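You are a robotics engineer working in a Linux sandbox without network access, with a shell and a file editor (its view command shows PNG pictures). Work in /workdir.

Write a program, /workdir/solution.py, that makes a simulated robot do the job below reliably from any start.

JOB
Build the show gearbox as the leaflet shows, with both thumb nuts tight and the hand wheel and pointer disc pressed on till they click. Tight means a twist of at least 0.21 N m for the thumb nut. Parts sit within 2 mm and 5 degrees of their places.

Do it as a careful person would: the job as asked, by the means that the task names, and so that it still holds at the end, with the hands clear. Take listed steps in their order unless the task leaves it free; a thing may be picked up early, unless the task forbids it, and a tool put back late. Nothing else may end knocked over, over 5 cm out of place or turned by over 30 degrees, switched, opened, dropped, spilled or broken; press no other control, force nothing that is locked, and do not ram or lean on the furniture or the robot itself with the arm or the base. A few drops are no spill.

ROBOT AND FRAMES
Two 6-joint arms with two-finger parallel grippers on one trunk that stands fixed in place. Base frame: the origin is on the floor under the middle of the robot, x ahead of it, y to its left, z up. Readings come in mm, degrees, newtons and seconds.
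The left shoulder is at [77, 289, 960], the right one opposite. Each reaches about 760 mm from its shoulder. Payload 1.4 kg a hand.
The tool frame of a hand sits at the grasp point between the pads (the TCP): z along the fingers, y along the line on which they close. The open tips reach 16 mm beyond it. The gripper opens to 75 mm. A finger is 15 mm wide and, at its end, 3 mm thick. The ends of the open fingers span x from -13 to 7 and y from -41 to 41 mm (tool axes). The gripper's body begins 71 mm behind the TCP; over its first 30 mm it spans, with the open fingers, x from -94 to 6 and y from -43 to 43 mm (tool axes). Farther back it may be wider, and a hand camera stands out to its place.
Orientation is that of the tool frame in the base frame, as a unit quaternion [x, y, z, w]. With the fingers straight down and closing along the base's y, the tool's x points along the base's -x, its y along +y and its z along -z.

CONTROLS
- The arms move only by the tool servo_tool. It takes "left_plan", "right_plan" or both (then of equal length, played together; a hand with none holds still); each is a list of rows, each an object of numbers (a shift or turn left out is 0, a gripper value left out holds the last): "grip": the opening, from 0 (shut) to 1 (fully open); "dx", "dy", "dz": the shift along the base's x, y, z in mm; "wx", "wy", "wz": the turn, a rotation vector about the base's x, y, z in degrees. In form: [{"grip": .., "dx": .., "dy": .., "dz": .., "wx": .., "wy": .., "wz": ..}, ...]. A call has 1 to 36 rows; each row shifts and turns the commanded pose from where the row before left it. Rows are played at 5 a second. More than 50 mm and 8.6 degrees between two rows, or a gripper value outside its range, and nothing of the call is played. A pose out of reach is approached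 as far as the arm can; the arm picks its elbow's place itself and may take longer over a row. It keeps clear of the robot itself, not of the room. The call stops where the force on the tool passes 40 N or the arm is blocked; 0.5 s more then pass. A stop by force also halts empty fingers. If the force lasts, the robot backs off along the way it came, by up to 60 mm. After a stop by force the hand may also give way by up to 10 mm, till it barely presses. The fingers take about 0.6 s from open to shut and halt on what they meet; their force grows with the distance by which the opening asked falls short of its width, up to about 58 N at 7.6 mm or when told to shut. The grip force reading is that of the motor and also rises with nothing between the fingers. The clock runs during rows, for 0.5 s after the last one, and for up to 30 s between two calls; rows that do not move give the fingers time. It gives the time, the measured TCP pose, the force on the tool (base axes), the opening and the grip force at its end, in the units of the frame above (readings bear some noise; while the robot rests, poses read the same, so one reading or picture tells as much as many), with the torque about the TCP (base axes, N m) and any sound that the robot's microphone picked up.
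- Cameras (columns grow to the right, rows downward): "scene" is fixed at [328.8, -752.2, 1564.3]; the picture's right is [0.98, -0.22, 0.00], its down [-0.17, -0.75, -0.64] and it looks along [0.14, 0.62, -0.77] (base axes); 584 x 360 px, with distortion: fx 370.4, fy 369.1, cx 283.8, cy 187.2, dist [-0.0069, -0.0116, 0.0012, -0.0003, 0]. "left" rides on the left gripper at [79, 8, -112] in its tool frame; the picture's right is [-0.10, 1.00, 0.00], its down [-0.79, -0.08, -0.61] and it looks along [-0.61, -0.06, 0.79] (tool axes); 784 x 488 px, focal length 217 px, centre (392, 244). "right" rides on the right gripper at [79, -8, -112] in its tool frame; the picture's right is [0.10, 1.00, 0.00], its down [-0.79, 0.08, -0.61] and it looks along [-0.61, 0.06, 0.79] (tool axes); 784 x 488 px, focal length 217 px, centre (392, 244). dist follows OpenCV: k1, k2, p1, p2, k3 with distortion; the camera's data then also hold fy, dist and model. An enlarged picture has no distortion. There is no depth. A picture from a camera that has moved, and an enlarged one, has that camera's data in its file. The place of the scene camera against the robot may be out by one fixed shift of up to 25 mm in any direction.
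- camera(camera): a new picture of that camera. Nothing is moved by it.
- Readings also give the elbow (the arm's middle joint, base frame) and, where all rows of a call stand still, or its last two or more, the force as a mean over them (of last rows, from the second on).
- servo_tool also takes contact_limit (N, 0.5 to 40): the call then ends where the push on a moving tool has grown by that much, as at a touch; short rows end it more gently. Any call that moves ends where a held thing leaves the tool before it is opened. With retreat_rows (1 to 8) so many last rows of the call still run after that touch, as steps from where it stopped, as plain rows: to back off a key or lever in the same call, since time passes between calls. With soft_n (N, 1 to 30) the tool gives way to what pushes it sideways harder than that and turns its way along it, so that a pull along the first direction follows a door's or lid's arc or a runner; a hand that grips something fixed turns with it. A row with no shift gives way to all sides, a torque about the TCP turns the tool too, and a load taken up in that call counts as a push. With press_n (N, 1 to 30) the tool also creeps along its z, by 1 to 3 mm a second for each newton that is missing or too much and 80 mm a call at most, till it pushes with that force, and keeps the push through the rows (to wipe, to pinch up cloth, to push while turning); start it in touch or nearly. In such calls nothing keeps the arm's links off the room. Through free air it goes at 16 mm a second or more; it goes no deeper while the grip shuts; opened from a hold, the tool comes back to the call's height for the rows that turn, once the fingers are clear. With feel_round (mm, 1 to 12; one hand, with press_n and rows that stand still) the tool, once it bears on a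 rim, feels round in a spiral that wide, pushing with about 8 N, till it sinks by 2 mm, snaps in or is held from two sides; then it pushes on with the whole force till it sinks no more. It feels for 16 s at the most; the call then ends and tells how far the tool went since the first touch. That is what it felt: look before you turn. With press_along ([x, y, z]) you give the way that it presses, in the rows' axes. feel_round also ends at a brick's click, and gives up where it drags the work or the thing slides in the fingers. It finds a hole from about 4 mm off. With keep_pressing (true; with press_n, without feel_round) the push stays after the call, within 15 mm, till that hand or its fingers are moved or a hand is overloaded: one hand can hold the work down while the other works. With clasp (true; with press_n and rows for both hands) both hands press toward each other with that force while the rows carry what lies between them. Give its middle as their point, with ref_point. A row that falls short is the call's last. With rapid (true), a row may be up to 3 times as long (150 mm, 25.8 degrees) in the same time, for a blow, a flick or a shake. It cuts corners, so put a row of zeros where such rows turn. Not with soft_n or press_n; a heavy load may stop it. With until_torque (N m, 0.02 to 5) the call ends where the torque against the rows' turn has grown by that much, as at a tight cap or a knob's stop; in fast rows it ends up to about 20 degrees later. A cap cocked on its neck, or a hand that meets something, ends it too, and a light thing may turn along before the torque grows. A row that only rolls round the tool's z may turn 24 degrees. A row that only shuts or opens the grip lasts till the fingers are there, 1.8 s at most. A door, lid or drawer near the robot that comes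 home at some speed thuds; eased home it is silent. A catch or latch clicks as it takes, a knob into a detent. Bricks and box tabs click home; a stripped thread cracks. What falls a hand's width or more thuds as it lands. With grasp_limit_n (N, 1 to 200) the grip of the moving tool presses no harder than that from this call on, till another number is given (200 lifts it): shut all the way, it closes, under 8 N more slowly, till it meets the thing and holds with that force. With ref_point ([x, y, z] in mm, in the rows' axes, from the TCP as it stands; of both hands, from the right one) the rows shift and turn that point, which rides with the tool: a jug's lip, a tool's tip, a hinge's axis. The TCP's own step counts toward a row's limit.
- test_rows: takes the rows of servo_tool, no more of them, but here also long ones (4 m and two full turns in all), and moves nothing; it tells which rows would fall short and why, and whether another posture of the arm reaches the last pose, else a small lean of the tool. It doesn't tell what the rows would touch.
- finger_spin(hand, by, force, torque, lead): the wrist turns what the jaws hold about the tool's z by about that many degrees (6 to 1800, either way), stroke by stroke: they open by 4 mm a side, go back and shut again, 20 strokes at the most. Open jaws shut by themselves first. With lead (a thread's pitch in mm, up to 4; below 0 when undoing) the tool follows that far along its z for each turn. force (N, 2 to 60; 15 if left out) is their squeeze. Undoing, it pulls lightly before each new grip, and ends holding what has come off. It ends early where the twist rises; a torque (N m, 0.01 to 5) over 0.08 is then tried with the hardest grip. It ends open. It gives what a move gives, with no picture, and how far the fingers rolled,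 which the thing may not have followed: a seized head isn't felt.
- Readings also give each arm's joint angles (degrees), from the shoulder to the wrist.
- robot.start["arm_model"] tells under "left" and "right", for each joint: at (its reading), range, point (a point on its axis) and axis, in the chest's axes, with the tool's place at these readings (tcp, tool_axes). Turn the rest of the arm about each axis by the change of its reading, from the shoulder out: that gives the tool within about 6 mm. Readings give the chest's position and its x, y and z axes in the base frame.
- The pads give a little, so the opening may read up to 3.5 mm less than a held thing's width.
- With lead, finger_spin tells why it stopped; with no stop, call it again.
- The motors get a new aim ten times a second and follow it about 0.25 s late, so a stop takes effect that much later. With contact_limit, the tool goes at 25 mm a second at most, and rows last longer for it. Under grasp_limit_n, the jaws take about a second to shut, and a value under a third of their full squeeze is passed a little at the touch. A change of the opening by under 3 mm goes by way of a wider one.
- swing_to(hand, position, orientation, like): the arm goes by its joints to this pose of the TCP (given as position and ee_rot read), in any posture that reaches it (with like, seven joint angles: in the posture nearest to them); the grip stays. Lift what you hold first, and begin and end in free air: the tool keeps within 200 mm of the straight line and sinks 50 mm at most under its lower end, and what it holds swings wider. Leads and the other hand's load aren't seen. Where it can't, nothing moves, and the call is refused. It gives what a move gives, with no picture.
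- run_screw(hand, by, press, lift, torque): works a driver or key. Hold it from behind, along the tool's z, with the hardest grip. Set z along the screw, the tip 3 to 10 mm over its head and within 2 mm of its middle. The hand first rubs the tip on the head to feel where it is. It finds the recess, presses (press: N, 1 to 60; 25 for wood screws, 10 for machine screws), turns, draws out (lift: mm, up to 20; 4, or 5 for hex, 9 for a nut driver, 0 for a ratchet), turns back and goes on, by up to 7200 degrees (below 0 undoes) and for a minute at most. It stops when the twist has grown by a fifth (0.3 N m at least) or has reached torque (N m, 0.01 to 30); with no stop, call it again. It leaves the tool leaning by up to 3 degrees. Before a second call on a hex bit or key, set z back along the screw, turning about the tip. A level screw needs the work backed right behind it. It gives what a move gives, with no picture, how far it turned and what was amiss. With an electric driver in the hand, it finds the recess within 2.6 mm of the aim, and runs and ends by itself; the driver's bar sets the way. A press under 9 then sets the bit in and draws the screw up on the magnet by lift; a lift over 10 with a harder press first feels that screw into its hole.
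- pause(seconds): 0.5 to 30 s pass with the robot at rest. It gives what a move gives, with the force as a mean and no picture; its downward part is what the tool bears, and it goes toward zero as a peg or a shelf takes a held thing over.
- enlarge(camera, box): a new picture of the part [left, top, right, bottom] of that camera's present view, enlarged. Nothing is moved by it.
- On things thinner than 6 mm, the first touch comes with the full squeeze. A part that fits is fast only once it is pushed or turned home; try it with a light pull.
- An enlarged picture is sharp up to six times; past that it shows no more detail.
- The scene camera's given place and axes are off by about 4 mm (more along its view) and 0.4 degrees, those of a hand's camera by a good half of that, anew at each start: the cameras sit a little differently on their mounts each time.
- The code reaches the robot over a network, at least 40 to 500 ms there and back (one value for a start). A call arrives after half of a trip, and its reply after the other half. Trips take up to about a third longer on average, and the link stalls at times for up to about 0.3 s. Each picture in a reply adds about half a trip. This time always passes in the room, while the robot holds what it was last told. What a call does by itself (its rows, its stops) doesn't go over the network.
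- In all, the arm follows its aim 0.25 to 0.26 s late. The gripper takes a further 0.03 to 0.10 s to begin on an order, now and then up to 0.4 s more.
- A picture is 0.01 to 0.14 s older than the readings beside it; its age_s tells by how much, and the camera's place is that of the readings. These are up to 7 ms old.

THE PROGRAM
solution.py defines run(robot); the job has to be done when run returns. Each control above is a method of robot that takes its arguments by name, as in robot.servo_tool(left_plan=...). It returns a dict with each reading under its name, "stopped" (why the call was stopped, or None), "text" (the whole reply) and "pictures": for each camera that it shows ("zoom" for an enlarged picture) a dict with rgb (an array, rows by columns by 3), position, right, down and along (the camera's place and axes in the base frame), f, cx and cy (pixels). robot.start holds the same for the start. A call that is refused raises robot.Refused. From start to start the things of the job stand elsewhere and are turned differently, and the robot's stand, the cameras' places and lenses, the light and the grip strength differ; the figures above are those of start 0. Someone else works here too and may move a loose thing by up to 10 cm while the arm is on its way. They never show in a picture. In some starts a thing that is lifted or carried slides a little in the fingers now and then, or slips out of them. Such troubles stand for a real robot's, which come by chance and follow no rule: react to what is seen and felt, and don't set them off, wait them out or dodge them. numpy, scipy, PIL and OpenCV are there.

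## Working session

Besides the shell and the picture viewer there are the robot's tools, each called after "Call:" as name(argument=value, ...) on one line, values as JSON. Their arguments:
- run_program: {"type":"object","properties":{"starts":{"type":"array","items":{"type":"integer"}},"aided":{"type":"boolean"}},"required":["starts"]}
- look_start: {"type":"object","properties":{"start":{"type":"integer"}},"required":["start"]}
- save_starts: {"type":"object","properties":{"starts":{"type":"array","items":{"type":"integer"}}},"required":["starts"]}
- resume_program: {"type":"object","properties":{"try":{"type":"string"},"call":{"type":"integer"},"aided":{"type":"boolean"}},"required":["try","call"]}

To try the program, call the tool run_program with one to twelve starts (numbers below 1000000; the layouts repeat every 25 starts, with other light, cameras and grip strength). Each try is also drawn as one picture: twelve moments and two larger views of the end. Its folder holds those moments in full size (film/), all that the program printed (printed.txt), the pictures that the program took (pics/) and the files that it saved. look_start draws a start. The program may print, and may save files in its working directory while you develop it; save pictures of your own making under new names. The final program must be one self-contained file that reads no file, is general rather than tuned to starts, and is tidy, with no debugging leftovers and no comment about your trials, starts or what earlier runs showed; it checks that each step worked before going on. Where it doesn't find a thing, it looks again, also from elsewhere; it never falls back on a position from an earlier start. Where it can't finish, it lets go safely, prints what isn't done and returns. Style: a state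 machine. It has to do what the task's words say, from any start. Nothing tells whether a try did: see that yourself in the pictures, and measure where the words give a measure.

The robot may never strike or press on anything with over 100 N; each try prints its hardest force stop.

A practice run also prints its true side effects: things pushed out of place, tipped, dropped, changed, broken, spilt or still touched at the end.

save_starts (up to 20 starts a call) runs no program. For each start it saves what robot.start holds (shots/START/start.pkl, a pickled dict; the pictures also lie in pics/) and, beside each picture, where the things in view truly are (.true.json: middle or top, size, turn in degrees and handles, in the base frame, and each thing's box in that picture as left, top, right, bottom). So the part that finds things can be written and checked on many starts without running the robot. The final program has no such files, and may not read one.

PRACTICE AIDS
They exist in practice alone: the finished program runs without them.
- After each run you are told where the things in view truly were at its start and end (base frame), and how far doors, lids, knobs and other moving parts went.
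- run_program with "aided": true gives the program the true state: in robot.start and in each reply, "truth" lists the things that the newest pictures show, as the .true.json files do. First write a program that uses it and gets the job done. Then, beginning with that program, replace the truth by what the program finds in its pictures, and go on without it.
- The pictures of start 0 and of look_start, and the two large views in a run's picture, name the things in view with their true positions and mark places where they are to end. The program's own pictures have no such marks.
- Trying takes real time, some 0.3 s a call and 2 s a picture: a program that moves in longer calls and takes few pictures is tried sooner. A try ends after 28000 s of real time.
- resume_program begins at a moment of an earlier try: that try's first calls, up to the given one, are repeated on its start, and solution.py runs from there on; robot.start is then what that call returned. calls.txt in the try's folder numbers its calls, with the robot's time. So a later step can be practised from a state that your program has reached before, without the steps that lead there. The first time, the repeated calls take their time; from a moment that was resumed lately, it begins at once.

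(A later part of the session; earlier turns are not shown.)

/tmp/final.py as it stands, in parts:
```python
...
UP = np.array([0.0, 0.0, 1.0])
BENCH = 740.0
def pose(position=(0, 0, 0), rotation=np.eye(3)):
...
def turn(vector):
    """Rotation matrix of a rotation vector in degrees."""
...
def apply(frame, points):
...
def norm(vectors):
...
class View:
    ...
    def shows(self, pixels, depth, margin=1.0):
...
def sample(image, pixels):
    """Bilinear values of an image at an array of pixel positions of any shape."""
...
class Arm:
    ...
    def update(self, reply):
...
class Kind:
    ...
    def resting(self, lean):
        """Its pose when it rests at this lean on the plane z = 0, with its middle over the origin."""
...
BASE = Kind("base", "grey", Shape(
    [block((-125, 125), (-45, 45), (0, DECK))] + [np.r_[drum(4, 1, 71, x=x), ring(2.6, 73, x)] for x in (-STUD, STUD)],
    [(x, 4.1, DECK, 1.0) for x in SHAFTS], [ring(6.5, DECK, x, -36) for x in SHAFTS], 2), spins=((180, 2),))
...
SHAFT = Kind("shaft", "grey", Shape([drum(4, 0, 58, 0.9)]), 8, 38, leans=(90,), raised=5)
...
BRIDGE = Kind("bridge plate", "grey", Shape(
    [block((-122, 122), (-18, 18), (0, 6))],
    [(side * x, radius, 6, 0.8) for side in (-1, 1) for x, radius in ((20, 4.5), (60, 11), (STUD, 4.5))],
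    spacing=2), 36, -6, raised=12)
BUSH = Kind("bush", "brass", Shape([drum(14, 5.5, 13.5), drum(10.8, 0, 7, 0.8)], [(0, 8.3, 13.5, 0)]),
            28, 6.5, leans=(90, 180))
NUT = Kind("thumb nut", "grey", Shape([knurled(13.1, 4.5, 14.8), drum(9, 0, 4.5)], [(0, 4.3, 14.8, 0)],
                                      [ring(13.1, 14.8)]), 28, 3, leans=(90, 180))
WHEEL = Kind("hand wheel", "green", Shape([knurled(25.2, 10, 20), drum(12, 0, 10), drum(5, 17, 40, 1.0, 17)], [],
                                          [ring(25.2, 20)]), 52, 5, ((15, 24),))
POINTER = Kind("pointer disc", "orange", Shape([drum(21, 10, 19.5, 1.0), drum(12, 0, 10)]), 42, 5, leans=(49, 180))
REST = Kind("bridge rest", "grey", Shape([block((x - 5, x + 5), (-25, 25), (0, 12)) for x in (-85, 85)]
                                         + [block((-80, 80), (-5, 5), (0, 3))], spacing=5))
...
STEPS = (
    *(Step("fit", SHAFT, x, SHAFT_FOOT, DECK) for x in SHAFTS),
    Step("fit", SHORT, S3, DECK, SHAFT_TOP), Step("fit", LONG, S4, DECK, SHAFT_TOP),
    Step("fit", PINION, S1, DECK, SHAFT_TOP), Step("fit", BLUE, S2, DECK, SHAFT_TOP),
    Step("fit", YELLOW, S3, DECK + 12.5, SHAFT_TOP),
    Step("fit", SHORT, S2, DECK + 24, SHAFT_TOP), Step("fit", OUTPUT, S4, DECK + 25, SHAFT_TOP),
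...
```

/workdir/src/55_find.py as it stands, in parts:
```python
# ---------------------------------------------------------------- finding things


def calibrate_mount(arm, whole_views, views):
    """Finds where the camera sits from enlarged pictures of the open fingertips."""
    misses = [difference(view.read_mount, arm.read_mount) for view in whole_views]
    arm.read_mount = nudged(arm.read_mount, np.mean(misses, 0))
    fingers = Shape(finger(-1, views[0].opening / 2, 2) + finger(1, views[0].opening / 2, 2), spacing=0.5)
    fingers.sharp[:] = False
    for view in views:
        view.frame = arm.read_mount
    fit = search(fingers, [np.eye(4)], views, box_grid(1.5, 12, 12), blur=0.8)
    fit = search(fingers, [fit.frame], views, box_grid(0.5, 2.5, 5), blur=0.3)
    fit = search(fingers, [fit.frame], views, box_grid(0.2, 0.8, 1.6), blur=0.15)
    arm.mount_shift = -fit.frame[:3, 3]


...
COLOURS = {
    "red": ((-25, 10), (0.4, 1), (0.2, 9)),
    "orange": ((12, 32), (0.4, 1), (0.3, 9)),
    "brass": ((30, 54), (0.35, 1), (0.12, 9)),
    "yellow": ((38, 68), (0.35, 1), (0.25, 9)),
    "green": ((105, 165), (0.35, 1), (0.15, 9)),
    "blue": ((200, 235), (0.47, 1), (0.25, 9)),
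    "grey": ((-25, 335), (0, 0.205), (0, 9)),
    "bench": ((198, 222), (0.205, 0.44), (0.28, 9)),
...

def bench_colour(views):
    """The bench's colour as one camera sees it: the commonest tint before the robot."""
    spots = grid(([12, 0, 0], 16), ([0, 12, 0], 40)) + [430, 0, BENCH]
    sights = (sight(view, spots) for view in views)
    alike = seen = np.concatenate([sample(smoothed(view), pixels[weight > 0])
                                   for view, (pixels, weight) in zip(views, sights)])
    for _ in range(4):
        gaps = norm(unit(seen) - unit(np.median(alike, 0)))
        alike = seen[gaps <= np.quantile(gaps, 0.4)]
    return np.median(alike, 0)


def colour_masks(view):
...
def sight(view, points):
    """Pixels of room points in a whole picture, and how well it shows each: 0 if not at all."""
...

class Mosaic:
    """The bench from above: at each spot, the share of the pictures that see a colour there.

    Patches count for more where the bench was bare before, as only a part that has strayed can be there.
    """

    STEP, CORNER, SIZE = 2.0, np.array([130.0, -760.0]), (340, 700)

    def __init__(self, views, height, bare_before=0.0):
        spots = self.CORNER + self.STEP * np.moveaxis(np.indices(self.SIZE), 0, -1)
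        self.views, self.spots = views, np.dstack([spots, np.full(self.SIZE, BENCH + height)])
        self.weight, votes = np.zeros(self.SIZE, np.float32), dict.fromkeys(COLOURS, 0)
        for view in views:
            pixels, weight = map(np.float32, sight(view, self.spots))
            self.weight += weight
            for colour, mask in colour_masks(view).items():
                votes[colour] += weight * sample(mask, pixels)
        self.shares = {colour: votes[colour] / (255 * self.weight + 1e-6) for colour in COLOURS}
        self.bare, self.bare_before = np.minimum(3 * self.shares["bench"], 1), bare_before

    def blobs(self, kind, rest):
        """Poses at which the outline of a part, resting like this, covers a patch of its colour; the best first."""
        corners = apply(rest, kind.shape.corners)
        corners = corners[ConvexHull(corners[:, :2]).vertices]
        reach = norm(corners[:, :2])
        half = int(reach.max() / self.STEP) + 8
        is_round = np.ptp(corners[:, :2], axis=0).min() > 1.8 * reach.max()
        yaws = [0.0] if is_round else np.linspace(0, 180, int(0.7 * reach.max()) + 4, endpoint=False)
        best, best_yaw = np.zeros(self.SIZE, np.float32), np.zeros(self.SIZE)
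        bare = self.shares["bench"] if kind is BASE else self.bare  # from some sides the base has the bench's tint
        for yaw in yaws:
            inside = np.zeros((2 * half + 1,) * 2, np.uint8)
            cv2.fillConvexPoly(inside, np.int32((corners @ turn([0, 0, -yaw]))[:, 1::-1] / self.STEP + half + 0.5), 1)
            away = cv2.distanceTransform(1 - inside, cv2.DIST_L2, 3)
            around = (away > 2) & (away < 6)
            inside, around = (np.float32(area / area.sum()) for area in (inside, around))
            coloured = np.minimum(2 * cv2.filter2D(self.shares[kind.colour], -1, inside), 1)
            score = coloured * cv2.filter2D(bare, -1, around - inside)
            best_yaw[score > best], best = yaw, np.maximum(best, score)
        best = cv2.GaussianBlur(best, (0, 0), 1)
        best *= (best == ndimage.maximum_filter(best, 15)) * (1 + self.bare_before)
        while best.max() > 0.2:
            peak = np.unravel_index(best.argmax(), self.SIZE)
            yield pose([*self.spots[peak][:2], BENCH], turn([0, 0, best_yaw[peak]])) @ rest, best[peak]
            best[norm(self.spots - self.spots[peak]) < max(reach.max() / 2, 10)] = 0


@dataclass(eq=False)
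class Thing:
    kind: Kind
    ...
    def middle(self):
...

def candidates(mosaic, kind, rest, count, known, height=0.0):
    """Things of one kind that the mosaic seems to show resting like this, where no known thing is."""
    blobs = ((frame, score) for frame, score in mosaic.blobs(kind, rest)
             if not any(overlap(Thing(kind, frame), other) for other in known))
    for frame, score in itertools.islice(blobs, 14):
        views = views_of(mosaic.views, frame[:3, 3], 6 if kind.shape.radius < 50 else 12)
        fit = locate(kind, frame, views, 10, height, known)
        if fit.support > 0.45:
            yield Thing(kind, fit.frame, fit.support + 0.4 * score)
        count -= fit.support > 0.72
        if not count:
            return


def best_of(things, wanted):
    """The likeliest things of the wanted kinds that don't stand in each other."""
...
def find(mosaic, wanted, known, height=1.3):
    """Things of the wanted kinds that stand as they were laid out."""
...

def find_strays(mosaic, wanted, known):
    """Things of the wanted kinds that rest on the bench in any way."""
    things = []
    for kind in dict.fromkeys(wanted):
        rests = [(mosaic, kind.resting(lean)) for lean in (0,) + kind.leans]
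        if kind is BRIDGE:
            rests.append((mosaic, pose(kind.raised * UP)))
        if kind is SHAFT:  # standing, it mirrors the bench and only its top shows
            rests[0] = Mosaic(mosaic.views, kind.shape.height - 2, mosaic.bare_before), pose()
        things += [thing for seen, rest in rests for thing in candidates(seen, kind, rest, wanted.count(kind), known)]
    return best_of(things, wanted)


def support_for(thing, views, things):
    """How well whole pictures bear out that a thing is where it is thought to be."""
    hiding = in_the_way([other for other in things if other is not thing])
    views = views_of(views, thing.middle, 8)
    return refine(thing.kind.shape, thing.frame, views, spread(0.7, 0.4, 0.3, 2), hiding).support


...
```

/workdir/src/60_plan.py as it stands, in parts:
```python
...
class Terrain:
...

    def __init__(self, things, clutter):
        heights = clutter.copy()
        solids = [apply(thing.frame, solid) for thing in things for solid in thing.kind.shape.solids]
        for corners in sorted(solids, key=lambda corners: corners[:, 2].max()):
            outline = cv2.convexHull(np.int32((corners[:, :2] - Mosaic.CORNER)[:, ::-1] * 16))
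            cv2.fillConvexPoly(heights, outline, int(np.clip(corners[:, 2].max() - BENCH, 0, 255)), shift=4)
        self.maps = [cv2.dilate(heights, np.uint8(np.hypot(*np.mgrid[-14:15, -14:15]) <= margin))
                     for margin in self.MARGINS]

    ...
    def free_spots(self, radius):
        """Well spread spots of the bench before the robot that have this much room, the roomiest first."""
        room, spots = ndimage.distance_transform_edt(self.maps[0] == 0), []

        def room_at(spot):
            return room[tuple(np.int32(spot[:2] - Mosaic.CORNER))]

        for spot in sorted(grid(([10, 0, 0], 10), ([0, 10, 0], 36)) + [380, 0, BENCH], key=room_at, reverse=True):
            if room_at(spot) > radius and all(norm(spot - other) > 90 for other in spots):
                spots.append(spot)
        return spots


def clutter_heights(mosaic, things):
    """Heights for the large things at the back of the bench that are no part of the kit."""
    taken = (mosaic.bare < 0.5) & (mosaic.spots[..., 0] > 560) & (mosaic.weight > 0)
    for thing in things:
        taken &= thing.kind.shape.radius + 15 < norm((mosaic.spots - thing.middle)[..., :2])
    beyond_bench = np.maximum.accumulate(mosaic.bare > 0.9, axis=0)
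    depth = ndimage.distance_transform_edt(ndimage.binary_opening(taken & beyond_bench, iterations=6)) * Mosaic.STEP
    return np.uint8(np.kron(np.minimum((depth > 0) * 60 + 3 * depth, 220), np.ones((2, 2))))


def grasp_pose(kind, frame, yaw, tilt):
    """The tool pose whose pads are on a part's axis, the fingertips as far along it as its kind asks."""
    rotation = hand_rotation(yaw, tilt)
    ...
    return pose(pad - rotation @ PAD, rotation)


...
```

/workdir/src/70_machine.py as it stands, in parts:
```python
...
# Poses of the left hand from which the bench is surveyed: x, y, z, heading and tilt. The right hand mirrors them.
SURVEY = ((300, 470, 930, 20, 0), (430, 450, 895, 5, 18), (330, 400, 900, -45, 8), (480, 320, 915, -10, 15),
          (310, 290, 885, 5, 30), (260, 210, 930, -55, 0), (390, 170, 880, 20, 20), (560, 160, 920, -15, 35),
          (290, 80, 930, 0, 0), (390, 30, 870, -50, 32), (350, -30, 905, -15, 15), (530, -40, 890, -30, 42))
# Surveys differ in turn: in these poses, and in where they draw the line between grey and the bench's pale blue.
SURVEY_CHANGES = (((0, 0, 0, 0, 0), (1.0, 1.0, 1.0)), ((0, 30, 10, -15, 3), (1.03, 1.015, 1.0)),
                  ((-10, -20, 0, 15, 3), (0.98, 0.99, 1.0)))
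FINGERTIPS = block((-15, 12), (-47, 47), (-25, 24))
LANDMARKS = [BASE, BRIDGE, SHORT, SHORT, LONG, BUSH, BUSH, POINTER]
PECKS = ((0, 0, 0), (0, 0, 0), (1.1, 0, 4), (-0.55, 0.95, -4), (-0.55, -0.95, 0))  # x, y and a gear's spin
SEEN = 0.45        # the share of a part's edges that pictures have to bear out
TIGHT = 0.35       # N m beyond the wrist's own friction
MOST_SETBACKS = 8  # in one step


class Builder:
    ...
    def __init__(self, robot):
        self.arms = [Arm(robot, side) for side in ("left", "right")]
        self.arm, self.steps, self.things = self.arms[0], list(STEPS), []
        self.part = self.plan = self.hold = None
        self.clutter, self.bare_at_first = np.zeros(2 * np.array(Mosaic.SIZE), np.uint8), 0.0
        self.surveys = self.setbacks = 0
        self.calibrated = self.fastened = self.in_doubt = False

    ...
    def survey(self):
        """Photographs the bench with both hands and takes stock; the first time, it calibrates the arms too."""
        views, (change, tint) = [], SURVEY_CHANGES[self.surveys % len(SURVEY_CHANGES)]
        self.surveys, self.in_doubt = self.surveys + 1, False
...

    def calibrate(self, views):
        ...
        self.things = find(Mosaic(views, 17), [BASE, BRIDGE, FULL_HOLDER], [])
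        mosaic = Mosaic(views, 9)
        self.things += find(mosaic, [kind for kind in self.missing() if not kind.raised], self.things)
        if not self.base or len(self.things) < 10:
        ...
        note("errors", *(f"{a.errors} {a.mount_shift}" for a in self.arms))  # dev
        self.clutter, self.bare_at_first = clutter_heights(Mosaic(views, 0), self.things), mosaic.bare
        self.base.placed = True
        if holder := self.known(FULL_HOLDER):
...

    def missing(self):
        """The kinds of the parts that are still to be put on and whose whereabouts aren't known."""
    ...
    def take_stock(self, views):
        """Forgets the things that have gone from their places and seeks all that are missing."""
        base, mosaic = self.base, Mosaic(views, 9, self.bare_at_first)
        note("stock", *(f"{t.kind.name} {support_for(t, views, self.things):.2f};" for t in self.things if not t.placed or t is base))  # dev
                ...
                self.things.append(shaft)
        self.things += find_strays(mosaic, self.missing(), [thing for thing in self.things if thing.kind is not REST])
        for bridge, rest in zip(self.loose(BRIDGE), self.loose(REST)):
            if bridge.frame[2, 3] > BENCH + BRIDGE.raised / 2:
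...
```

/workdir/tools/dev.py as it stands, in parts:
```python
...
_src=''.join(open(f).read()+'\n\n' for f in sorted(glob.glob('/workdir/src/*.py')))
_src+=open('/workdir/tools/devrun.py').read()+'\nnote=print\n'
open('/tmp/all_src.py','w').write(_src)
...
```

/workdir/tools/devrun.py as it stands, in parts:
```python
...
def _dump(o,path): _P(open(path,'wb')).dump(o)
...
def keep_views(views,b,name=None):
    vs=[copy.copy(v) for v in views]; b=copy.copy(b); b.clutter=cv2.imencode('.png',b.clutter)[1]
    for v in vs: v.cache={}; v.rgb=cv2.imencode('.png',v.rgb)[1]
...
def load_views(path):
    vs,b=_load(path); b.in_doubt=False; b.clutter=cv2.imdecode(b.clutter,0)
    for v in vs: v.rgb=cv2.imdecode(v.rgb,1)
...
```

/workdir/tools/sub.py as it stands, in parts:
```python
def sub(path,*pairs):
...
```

View /workdir/view/a.png

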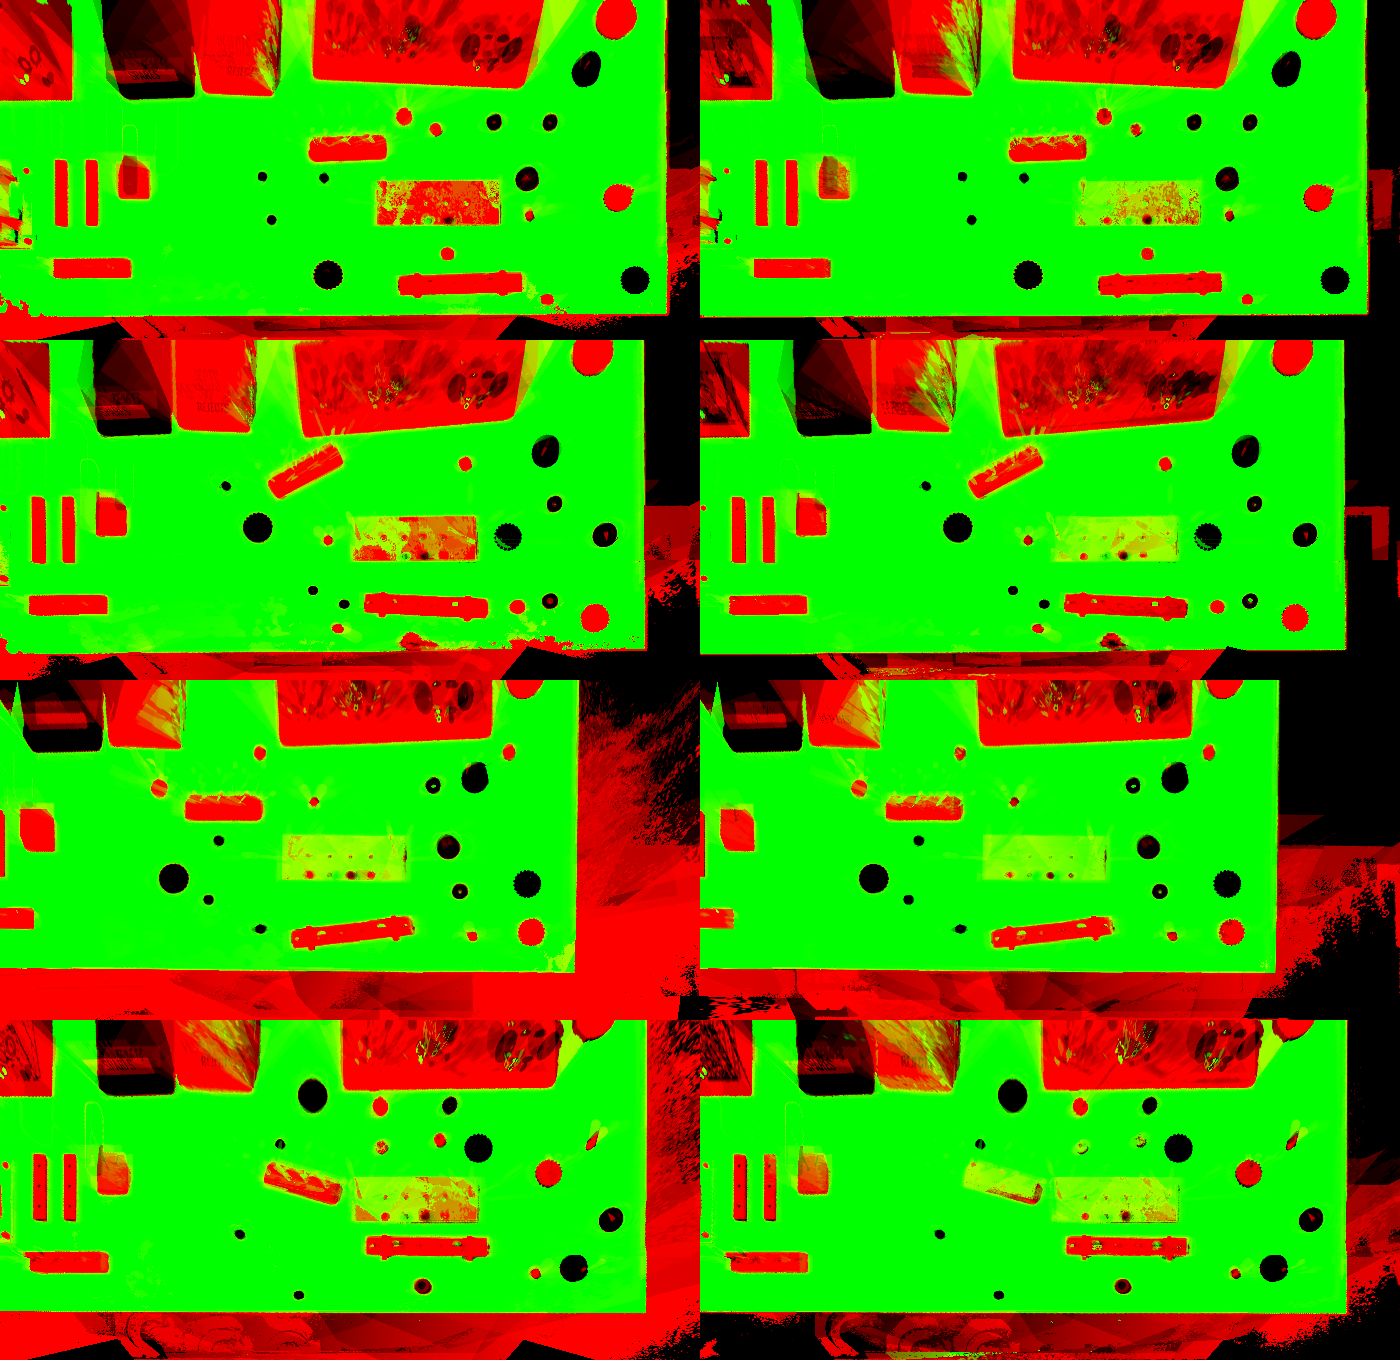

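```bash
cd /workdir && cat > /tmp/e.py <<'EOF'
exec(open('/workdir/tools/sub.py').read())
sub('src/55_find.py',
(('    "grey": ((-25, 335)','\n\ndef bench_colour'),'''}
# Glare makes the bench look grey and steel mirrors its blue, so several lines are drawn between the two.
GREY_LIMITS = (0.12, 0.16, 0.205)
COLOURS.update({("grey", limit): ((-25, 335), (0, limit), (0, 9)) for limit in GREY_LIMITS})
COLOURS.update({("bench", limit): ((198, 224), (limit, 0.44), (0.28, 9)) for limit in GREY_LIMITS})
'''),
(('class Mosaic:','@dataclass(eq=False)\nclass Thing'),'''class Mosaic:
    """The bench from above: at each spot, the share of the pictures that see a colour there."""

    STEP, CORNER, SIZE = 2.0, np.array([130.0, -760.0]), (360, 700)
    SPOTS = CORNER + STEP * np.moveaxis(np.indices(SIZE), 0, -1)

    def __init__(self, views, height):
        spots = np.dstack([self.SPOTS, np.full(self.SIZE, BENCH + height)])
        total, votes = 1e-9, dict.fromkeys(COLOURS, 0)
        for view in views:
            pixels, weight = map(np.float32, sight(view, spots))
            total += 255 * weight
            for colour, mask in colour_masks(view).items():
                votes[colour] += weight * sample(mask, pixels)
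        self.views, self.shares = views, {colour: votes[colour] / total for colour in COLOURS}

    def bare(self, limit, gain=3):
        return np.minimum(gain * self.shares["bench", limit], 1)

    def match(self, kind, inside, around):
        """At each spot, how far one area shows a kind's colour and the area around it the bench."""
        scores = []
        for limit in GREY_LIMITS if kind.colour == "grey" else GREY_LIMITS[:1]:
            coloured = cv2.filter2D(self.shares[("grey", limit) if kind.colour == "grey" else kind.colour], -1, inside)
            bare = self.bare(limit, 1 if kind is BASE else 3)
            scores.append(np.minimum(2 * coloured, 1) * cv2.filter2D(bare, -1, around - inside))
        return np.max(scores, 0)

    def blobs(self, kind, rest, weights=1.0):
        """Poses at which the outline of a part, resting like this, covers a patch of its colour; the best first."""
        corners = apply(rest, kind.shape.corners)
        corners = corners[ConvexHull(corners[:, :2]).vertices]
        reach = norm(corners[:, :2]).max()
        half = int(reach / self.STEP) + 8
        is_round = np.ptp(corners[:, :2], axis=0).min() > 1.8 * reach
        best, best_yaw = np.zeros(self.SIZE, np.float32), np.zeros(self.SIZE)
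        for yaw in [0.0] if is_round else np.linspace(0, 180, int(0.7 * reach) + 4, endpoint=False):
            inside = np.zeros((2 * half + 1,) * 2, np.uint8)
            cv2.fillConvexPoly(inside, np.int32((corners @ turn([0, 0, -yaw]))[:, 1::-1] / self.STEP + half + 0.5), 1)
            away = cv2.distanceTransform(1 - inside, cv2.DIST_L2, 3)
            score = self.match(kind, *(np.float32(area / area.sum()) for area in (inside, (away > 2) & (away < 6))))
            best_yaw[score > best], best = yaw, np.maximum(best, score)
        best = cv2.GaussianBlur(best, (0, 0), 1)
        best *= (best == ndimage.maximum_filter(best, 15)) * weights
        while best.max() > 0.2:
            peak = np.unravel_index(best.argmax(), self.SIZE)
            yield pose([*self.SPOTS[peak], BENCH], turn([0, 0, best_yaw[peak]])) @ rest, best[peak]
            best[norm(self.SPOTS - self.SPOTS[peak]) < max(reach / 2, 10)] = 0


class Bench:
    """Maps of the bench: its top, where nothing but the kit stands on it, and how high all else may be."""

    def __init__(self):
        self.top = self.free = np.zeros(Mosaic.SIZE, bool)

    def outline(self, mosaic):
        patches = ndimage.label(mosaic.bare(GREY_LIMITS[0]) > 0.5)[0]
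        largest = patches == np.bincount(patches[patches > 0]).argmax()
        self.top = cv2.fillConvexPoly(np.uint8(largest), cv2.convexHull(cv2.findNonZero(np.uint8(largest))), 1) > 0
        self.free = largest & ((Mosaic.SPOTS[..., 0] < 350) | (mosaic.bare(GREY_LIMITS[1]) > 0.5))

    def account_for(self, things):
        for thing in things:
            self.free = self.free | self.top & (norm(Mosaic.SPOTS - thing.middle[:2]) < thing.kind.shape.radius + 15)

    def heights(self):
        taken = ndimage.binary_opening(np.maximum.accumulate(self.top, axis=0) & ~self.free, iterations=6)
        return np.uint8(np.minimum(60 * taken + 3 * Mosaic.STEP * ndimage.distance_transform_edt(taken), 220))


'''),
("def candidates(mosaic, kind, rest, count, known, height=0.0):","def candidates(mosaic, kind, rest, count, known, height=0.0, weights=1.0):"),
("mosaic.blobs(kind, rest)\n","mosaic.blobs(kind, rest, weights)\n"),
("""        if fit.support > 0.45:
            yield Thing(kind, fit.frame, fit.support + 0.4 * score)
        count -= fit.support > 0.72
""","""        merit = fit.support + 0.4 * score
        if fit.support > SEEN and merit > 0.87:
            yield Thing(kind, fit.frame, merit)
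            count -= fit.support > 0.72
"""),
(("def find_strays(","def support_for"),'''def find_strays(mosaic, wanted, known, free):
    """Things of the wanted kinds that rest on the bench in any way; fallen ones only where it was free."""
    things = []
    for kind in dict.fromkeys(wanted):
        count = wanted.count(kind)
        # A standing shaft mirrors the bench, so that only its top shows.
        upright = Mosaic(mosaic.views, kind.shape.height - 2) if kind is SHAFT else mosaic
        for height in (0, kind.raised) if kind is BRIDGE else (0,):
            things += candidates(upright, kind, pose(height * UP), count, known, weights=1 + free)
        for lean in kind.leans:
            things += candidates(mosaic, kind, kind.resting(lean), count, known, weights=2 * free)
    return best_of(things, wanted)


'''),
("def calibrate_mount(","SEEN = 0.45  # the share of a part's edges that pictures have to bear out\n\n\ndef calibrate_mount("),
("finding things\n\n\nSEEN","finding things\n\nSEEN"))
sub('src/60_plan.py',
("""    def __init__(self, things, clutter):
        heights = clutter.copy()
""","""    def __init__(self, things, bench):
        heights, self.free = (cells.repeat(2, 0).repeat(2, 1) for cells in (bench.heights(), bench.free))
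"""),
("ndimage.distance_transform_edt(self.maps[0] == 0), []","ndimage.distance_transform_edt(self.free & (self.maps[0] == 0)), []"),
(("def clutter_heights","def grasp_pose"),""))
sub('src/70_machine.py',
(("# Surveys differ in turn","FINGERTIPS"),"SURVEY_CHANGES = ((0, 0, 0, 0, 0), (0, 30, 10, -15, 3), (-10, -20, 0, 15, 3))\n"),
("views, (change, tint) = [],","views, change = [],"),(" * tint",""),
("(430, 450, 895, 5, 18), (330, 400, 900, -45, 8), (480, 320, 915, -10, 15)","(430, 450, 920, 5, 18), (330, 400, 910, -45, 8), (480, 320, 925, -10, 17)"),
("SEEN = 0.45        # the share of a part's edges that pictures have to bear out\n",""),
("        self.clutter, self.bare_at_first = np.zeros(2 * np.array(Mosaic.SIZE), np.uint8), 0.0\n",""),
("self.arm, self.steps, self.things = self.arms[0], list(STEPS), []","self.arm, self.steps, self.things, self.bench = self.arms[0], list(STEPS), [], Bench()"),
("        mosaic = Mosaic(views, 9)\n        self.things += find(mosaic, [kind","        self.things += find(Mosaic(views, 9), [kind"),
("        self.clutter, self.bare_at_first = clutter_heights(Mosaic(views, 0), self.things), mosaic.bare\n","        self.bench.outline(Mosaic(views, 0))\n"),
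("Mosaic(views, 9, self.bare_at_first)","Mosaic(views, 9)"),("self.clutter","self.bench"),
("        self.things += find_strays(mosaic, self.missing(), [thing for thing in self.things if thing.kind is not REST])\n",
"""        known = [thing for thing in self.things if thing.kind is not REST]
        self.things += find_strays(mosaic, self.missing(), known, self.bench.free)
        self.bench.account_for(self.things)
"""))
sub('src/45_catalogue.py',("28, 6.5, leans=(90, 180))","28, 6.5, leans=(56, 90, 180))"),("28, 3, leans=(90, 180))","28, 3, leans=(47, 90, 180))"),("42, 5, leans=(49, 180))","42, 5,\n               leans=(49, 90, 180))"),("((15, 24),))","((15, 24),), (37,))"))
sub('tools/devrun.py',("; b=copy.copy(b); b.clutter=cv2.imencode('.png',b.clutter)[1]",""),("b.in_doubt=False; b.clutter=cv2.imdecode(b.clutter,0)","b.in_doubt=False; b.steps=list(STEPS[len(STEPS)-len(b.steps):])"))
EOF
python3 /tmp/e.py; tools/final.sh /tmp/final.py
cat > tools/first.py <<'EOF'
"""first.py RUN... : redo the first survey's finding with the saved calibration; writes cache/b{RUN}.pkl"""
exec(open('/workdir/tools/dev.py').read())
C=[]
def note(*a):
    if a[0]=='  candidate': C.append(a[1:])
calibrate_by_spots=lambda *a:True; calibrate_by_things=lambda *a:0; LANDMARKS=[]
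for run in sys.argv[1:]:
    vs,b=load_views(sorted(glob.glob(f'runs/{run}/sv*.pkl'))[0]); old=b.things; b.steps=list(STEPS); b.bench=Bench(); C.clear(); t0=time.time()
    for a in b.arms: a.bench_colour=bench_colour([v for v in vs if v.arm is a])
    ok=b.calibrate(vs); b.take_stock(vs); _dump(b,f'cache/b{run}.pkl')
    new=[f'{t.kind.name} {t.middle.round()}' for t in b.things if min([norm(t.middle-o.middle) for o in old if o.kind is t.kind]+[99])>3]
    low=min((t for t in b.things if t.merit),key=lambda t:t.merit)
    false=[f'{c[0]} {c[1].round()} {c[3]:.2f}' for c in C if min(norm((c[1]-t.middle)[:2]) for t in b.things)>30]
    print(run,ok,[k.name for k in b.missing()],'new',new,'low',low.kind.name,round(low.merit,2),'false',false,f'{time.time()-t0:.0f}s',flush=True)
EOF
ls runs/0{19,21,22,23}_*/ck0.pkl | cut -d/ -f2 > /tmp/list.txt
export OMP_NUM_THREADS=1; (timeout 570 python3 tools/first.py $(sed -n '1~2p' /tmp/list.txt) > /tmp/a.txt 2>&1 &  timeout 570 python3 tools/first.py $(sed -n '2~2p' /tmp/list.txt) > /tmp/b.txt 2>&1; wait); sort /tmp/a.txt /tmp/b.txt | cut -c1-230
```

```text
undefined set()
unused {'__lt__', '_', '__init__'} set()
1923 lines
019_start0 True [] new [] low base 1.1 false ['holder with the shafts [325. 546. 770.] 0.90'] 28s
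019_start1 True [] new [] low base 1.13 false [] 27s
019_start10 True [] new [] low base 1.09 false [] 28s
019_start3 True [] new [] low input pinion 1.09 false ['holder with the shafts [329. 645. 769.] 0.93'] 27s
019_start4 True [] new [] low base 1.11 false ['holder with the shafts [311. 549. 769.] 0.90'] 28s
019_start5 True [] new [] low blue double gear 0.98 false ['holder with the shafts [277. 501. 769.] 0.91'] 37s
019_start6 True [] new [] low base 1.07 false [] 30s
019_start7 True [] new [] low base 1.12 false [] 30s
019_start8 True [] new [] low base 1.1 false ['holder with the shafts [332. 646. 769.] 0.89'] 29s
019_start9 True [] new [] low short spacer 1.12 false [] 30s
021_start11 True [] new [] low base 1.07 false [] 29s
021_start12 True [] new [] low blue double gear 0.96 false [] 31s
021_start13 True [] new [] low blue double gear 0.93 false [] 29s
021_start14 True [] new [] low base 1.13 false ['holder with the shafts [335. 550. 769.] 0.89'] 30s
021_start15 True [] new [] low input pinion 1.04 false [] 32s
021_start16 True [] new [] low base 1.1 false [] 27s
021_start17 True [] new [] low blue double gear 1.1 false [] 27s
021_start4 True [] new [] low base 1.1 false ['holder with the shafts [311. 549. 769.] 0.90'] 28s
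021_start6 True [] new [] low base 1.06 false [] 29s
021_start7 True [] new [] low base 1.12 false ['holder with the shafts [326. 648. 769.] 0.90'] 29s
022_start100 True [] new [] low base 1.09 false ['holder with the shafts [327. 545. 769.] 0.92'] 28s
022_start101 True [] new [] low base 1.03 false [] 39s
022_start102 True [] new [] low base 1.13 false [] 27s
022_start103 True [] new [] low input pinion 1.11 false ['holder with the shafts [333. 645. 770.] 0.88'] 28s
022_start105 True [] new [] low input pinion 1.04 false ['holder with the shafts [278. 500. 769.] 0.91'] 31s
022_start108 True [] new [] low base 1.13 false [] 27s
022_start109 True [] new [] low base 1.06 false [] 31s
022_start110 True [] new [] low base 1.13 false ['holder with the shafts [321. 597. 770.] 0.89'] 27s
022_start113 True [] new [] low blue double gear 1.1 false [] 27s
022_start116 True [] new [] low blue double gear 1.02 false ['holder with the shafts [316. 647. 772.] 0.88'] 29s
023_start18 True [] new [] low base 1.1 false [] 28s
023_start19 True [] new [] low base 1.12 false ['holder with the shafts [342. 549. 770.] 0.88'] 29s
023_start20 True [] new [] low bush 1.08 false ['holder with the shafts [332. 543. 770.] 0.90'] 29s
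023_start203 True [] new [] low input pinion 1.01 false [] 34s
023_start205 True [] new ['output gear [ 253. -552.  759.]', 'input pinion [ 207. -185.  772.]'] low input pinion 1.1 false ['holder with the shafts [276. 501. 769.] 0.90'] 31s
023_start21 True [] new ['pillar [ 210. -454.  760.]'] low blue double gear 1.05 false ['holder with the shafts [271. 455. 769.] 0.89'] 25s
023_start216 True [] new [] low short spacer 1.15 false ['holder with the shafts [315. 647. 771.] 0.91'] 28s
023_start22 True [] new [] low base 1.1 false ['holder with the shafts [320. 595. 770.] 0.89'] 27s
```

```bash
cd /workdir && wc -l src/*.py
```

```text
  151 src/10_geometry.py
  239 src/20_arm.py
  142 src/30_calibrate.py
  117 src/40_shape.py
  112 src/45_catalogue.py
  159 src/50_fit.py
  273 src/55_find.py
  191 src/60_plan.py
  542 src/70_machine.py
    8 src/90_run.py
 1934 total
[ctx4] 8 parallel starts: 7 ended "simulator could not run" during picture processing (memory? unproven). full run ~75 min real (tighten 1100 s each). wheel: 'heard: snap' at press 10 N, seat 70. a nut got moved 60mm -> resurvey recovered.
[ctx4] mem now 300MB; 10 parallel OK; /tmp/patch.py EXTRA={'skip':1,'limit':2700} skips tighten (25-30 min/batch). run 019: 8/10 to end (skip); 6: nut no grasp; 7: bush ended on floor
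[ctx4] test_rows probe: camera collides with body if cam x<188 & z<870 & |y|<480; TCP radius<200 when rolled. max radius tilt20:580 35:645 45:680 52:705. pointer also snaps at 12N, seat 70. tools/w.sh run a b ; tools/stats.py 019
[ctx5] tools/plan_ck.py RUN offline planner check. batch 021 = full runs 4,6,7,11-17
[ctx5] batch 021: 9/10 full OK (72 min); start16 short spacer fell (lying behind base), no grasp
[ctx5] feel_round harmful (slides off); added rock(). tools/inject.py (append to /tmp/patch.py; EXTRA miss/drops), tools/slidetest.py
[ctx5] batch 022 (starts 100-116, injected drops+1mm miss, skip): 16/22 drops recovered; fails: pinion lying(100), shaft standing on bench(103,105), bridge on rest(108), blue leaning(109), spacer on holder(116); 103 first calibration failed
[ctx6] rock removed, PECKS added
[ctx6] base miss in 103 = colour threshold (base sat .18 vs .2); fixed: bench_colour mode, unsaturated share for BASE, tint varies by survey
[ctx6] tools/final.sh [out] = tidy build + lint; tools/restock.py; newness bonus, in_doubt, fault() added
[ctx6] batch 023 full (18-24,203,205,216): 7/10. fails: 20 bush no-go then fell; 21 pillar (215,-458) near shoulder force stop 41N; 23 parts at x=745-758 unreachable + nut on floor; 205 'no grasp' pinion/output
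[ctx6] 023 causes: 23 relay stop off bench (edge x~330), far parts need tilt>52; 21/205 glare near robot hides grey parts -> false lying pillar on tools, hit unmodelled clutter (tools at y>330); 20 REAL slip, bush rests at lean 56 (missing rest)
```

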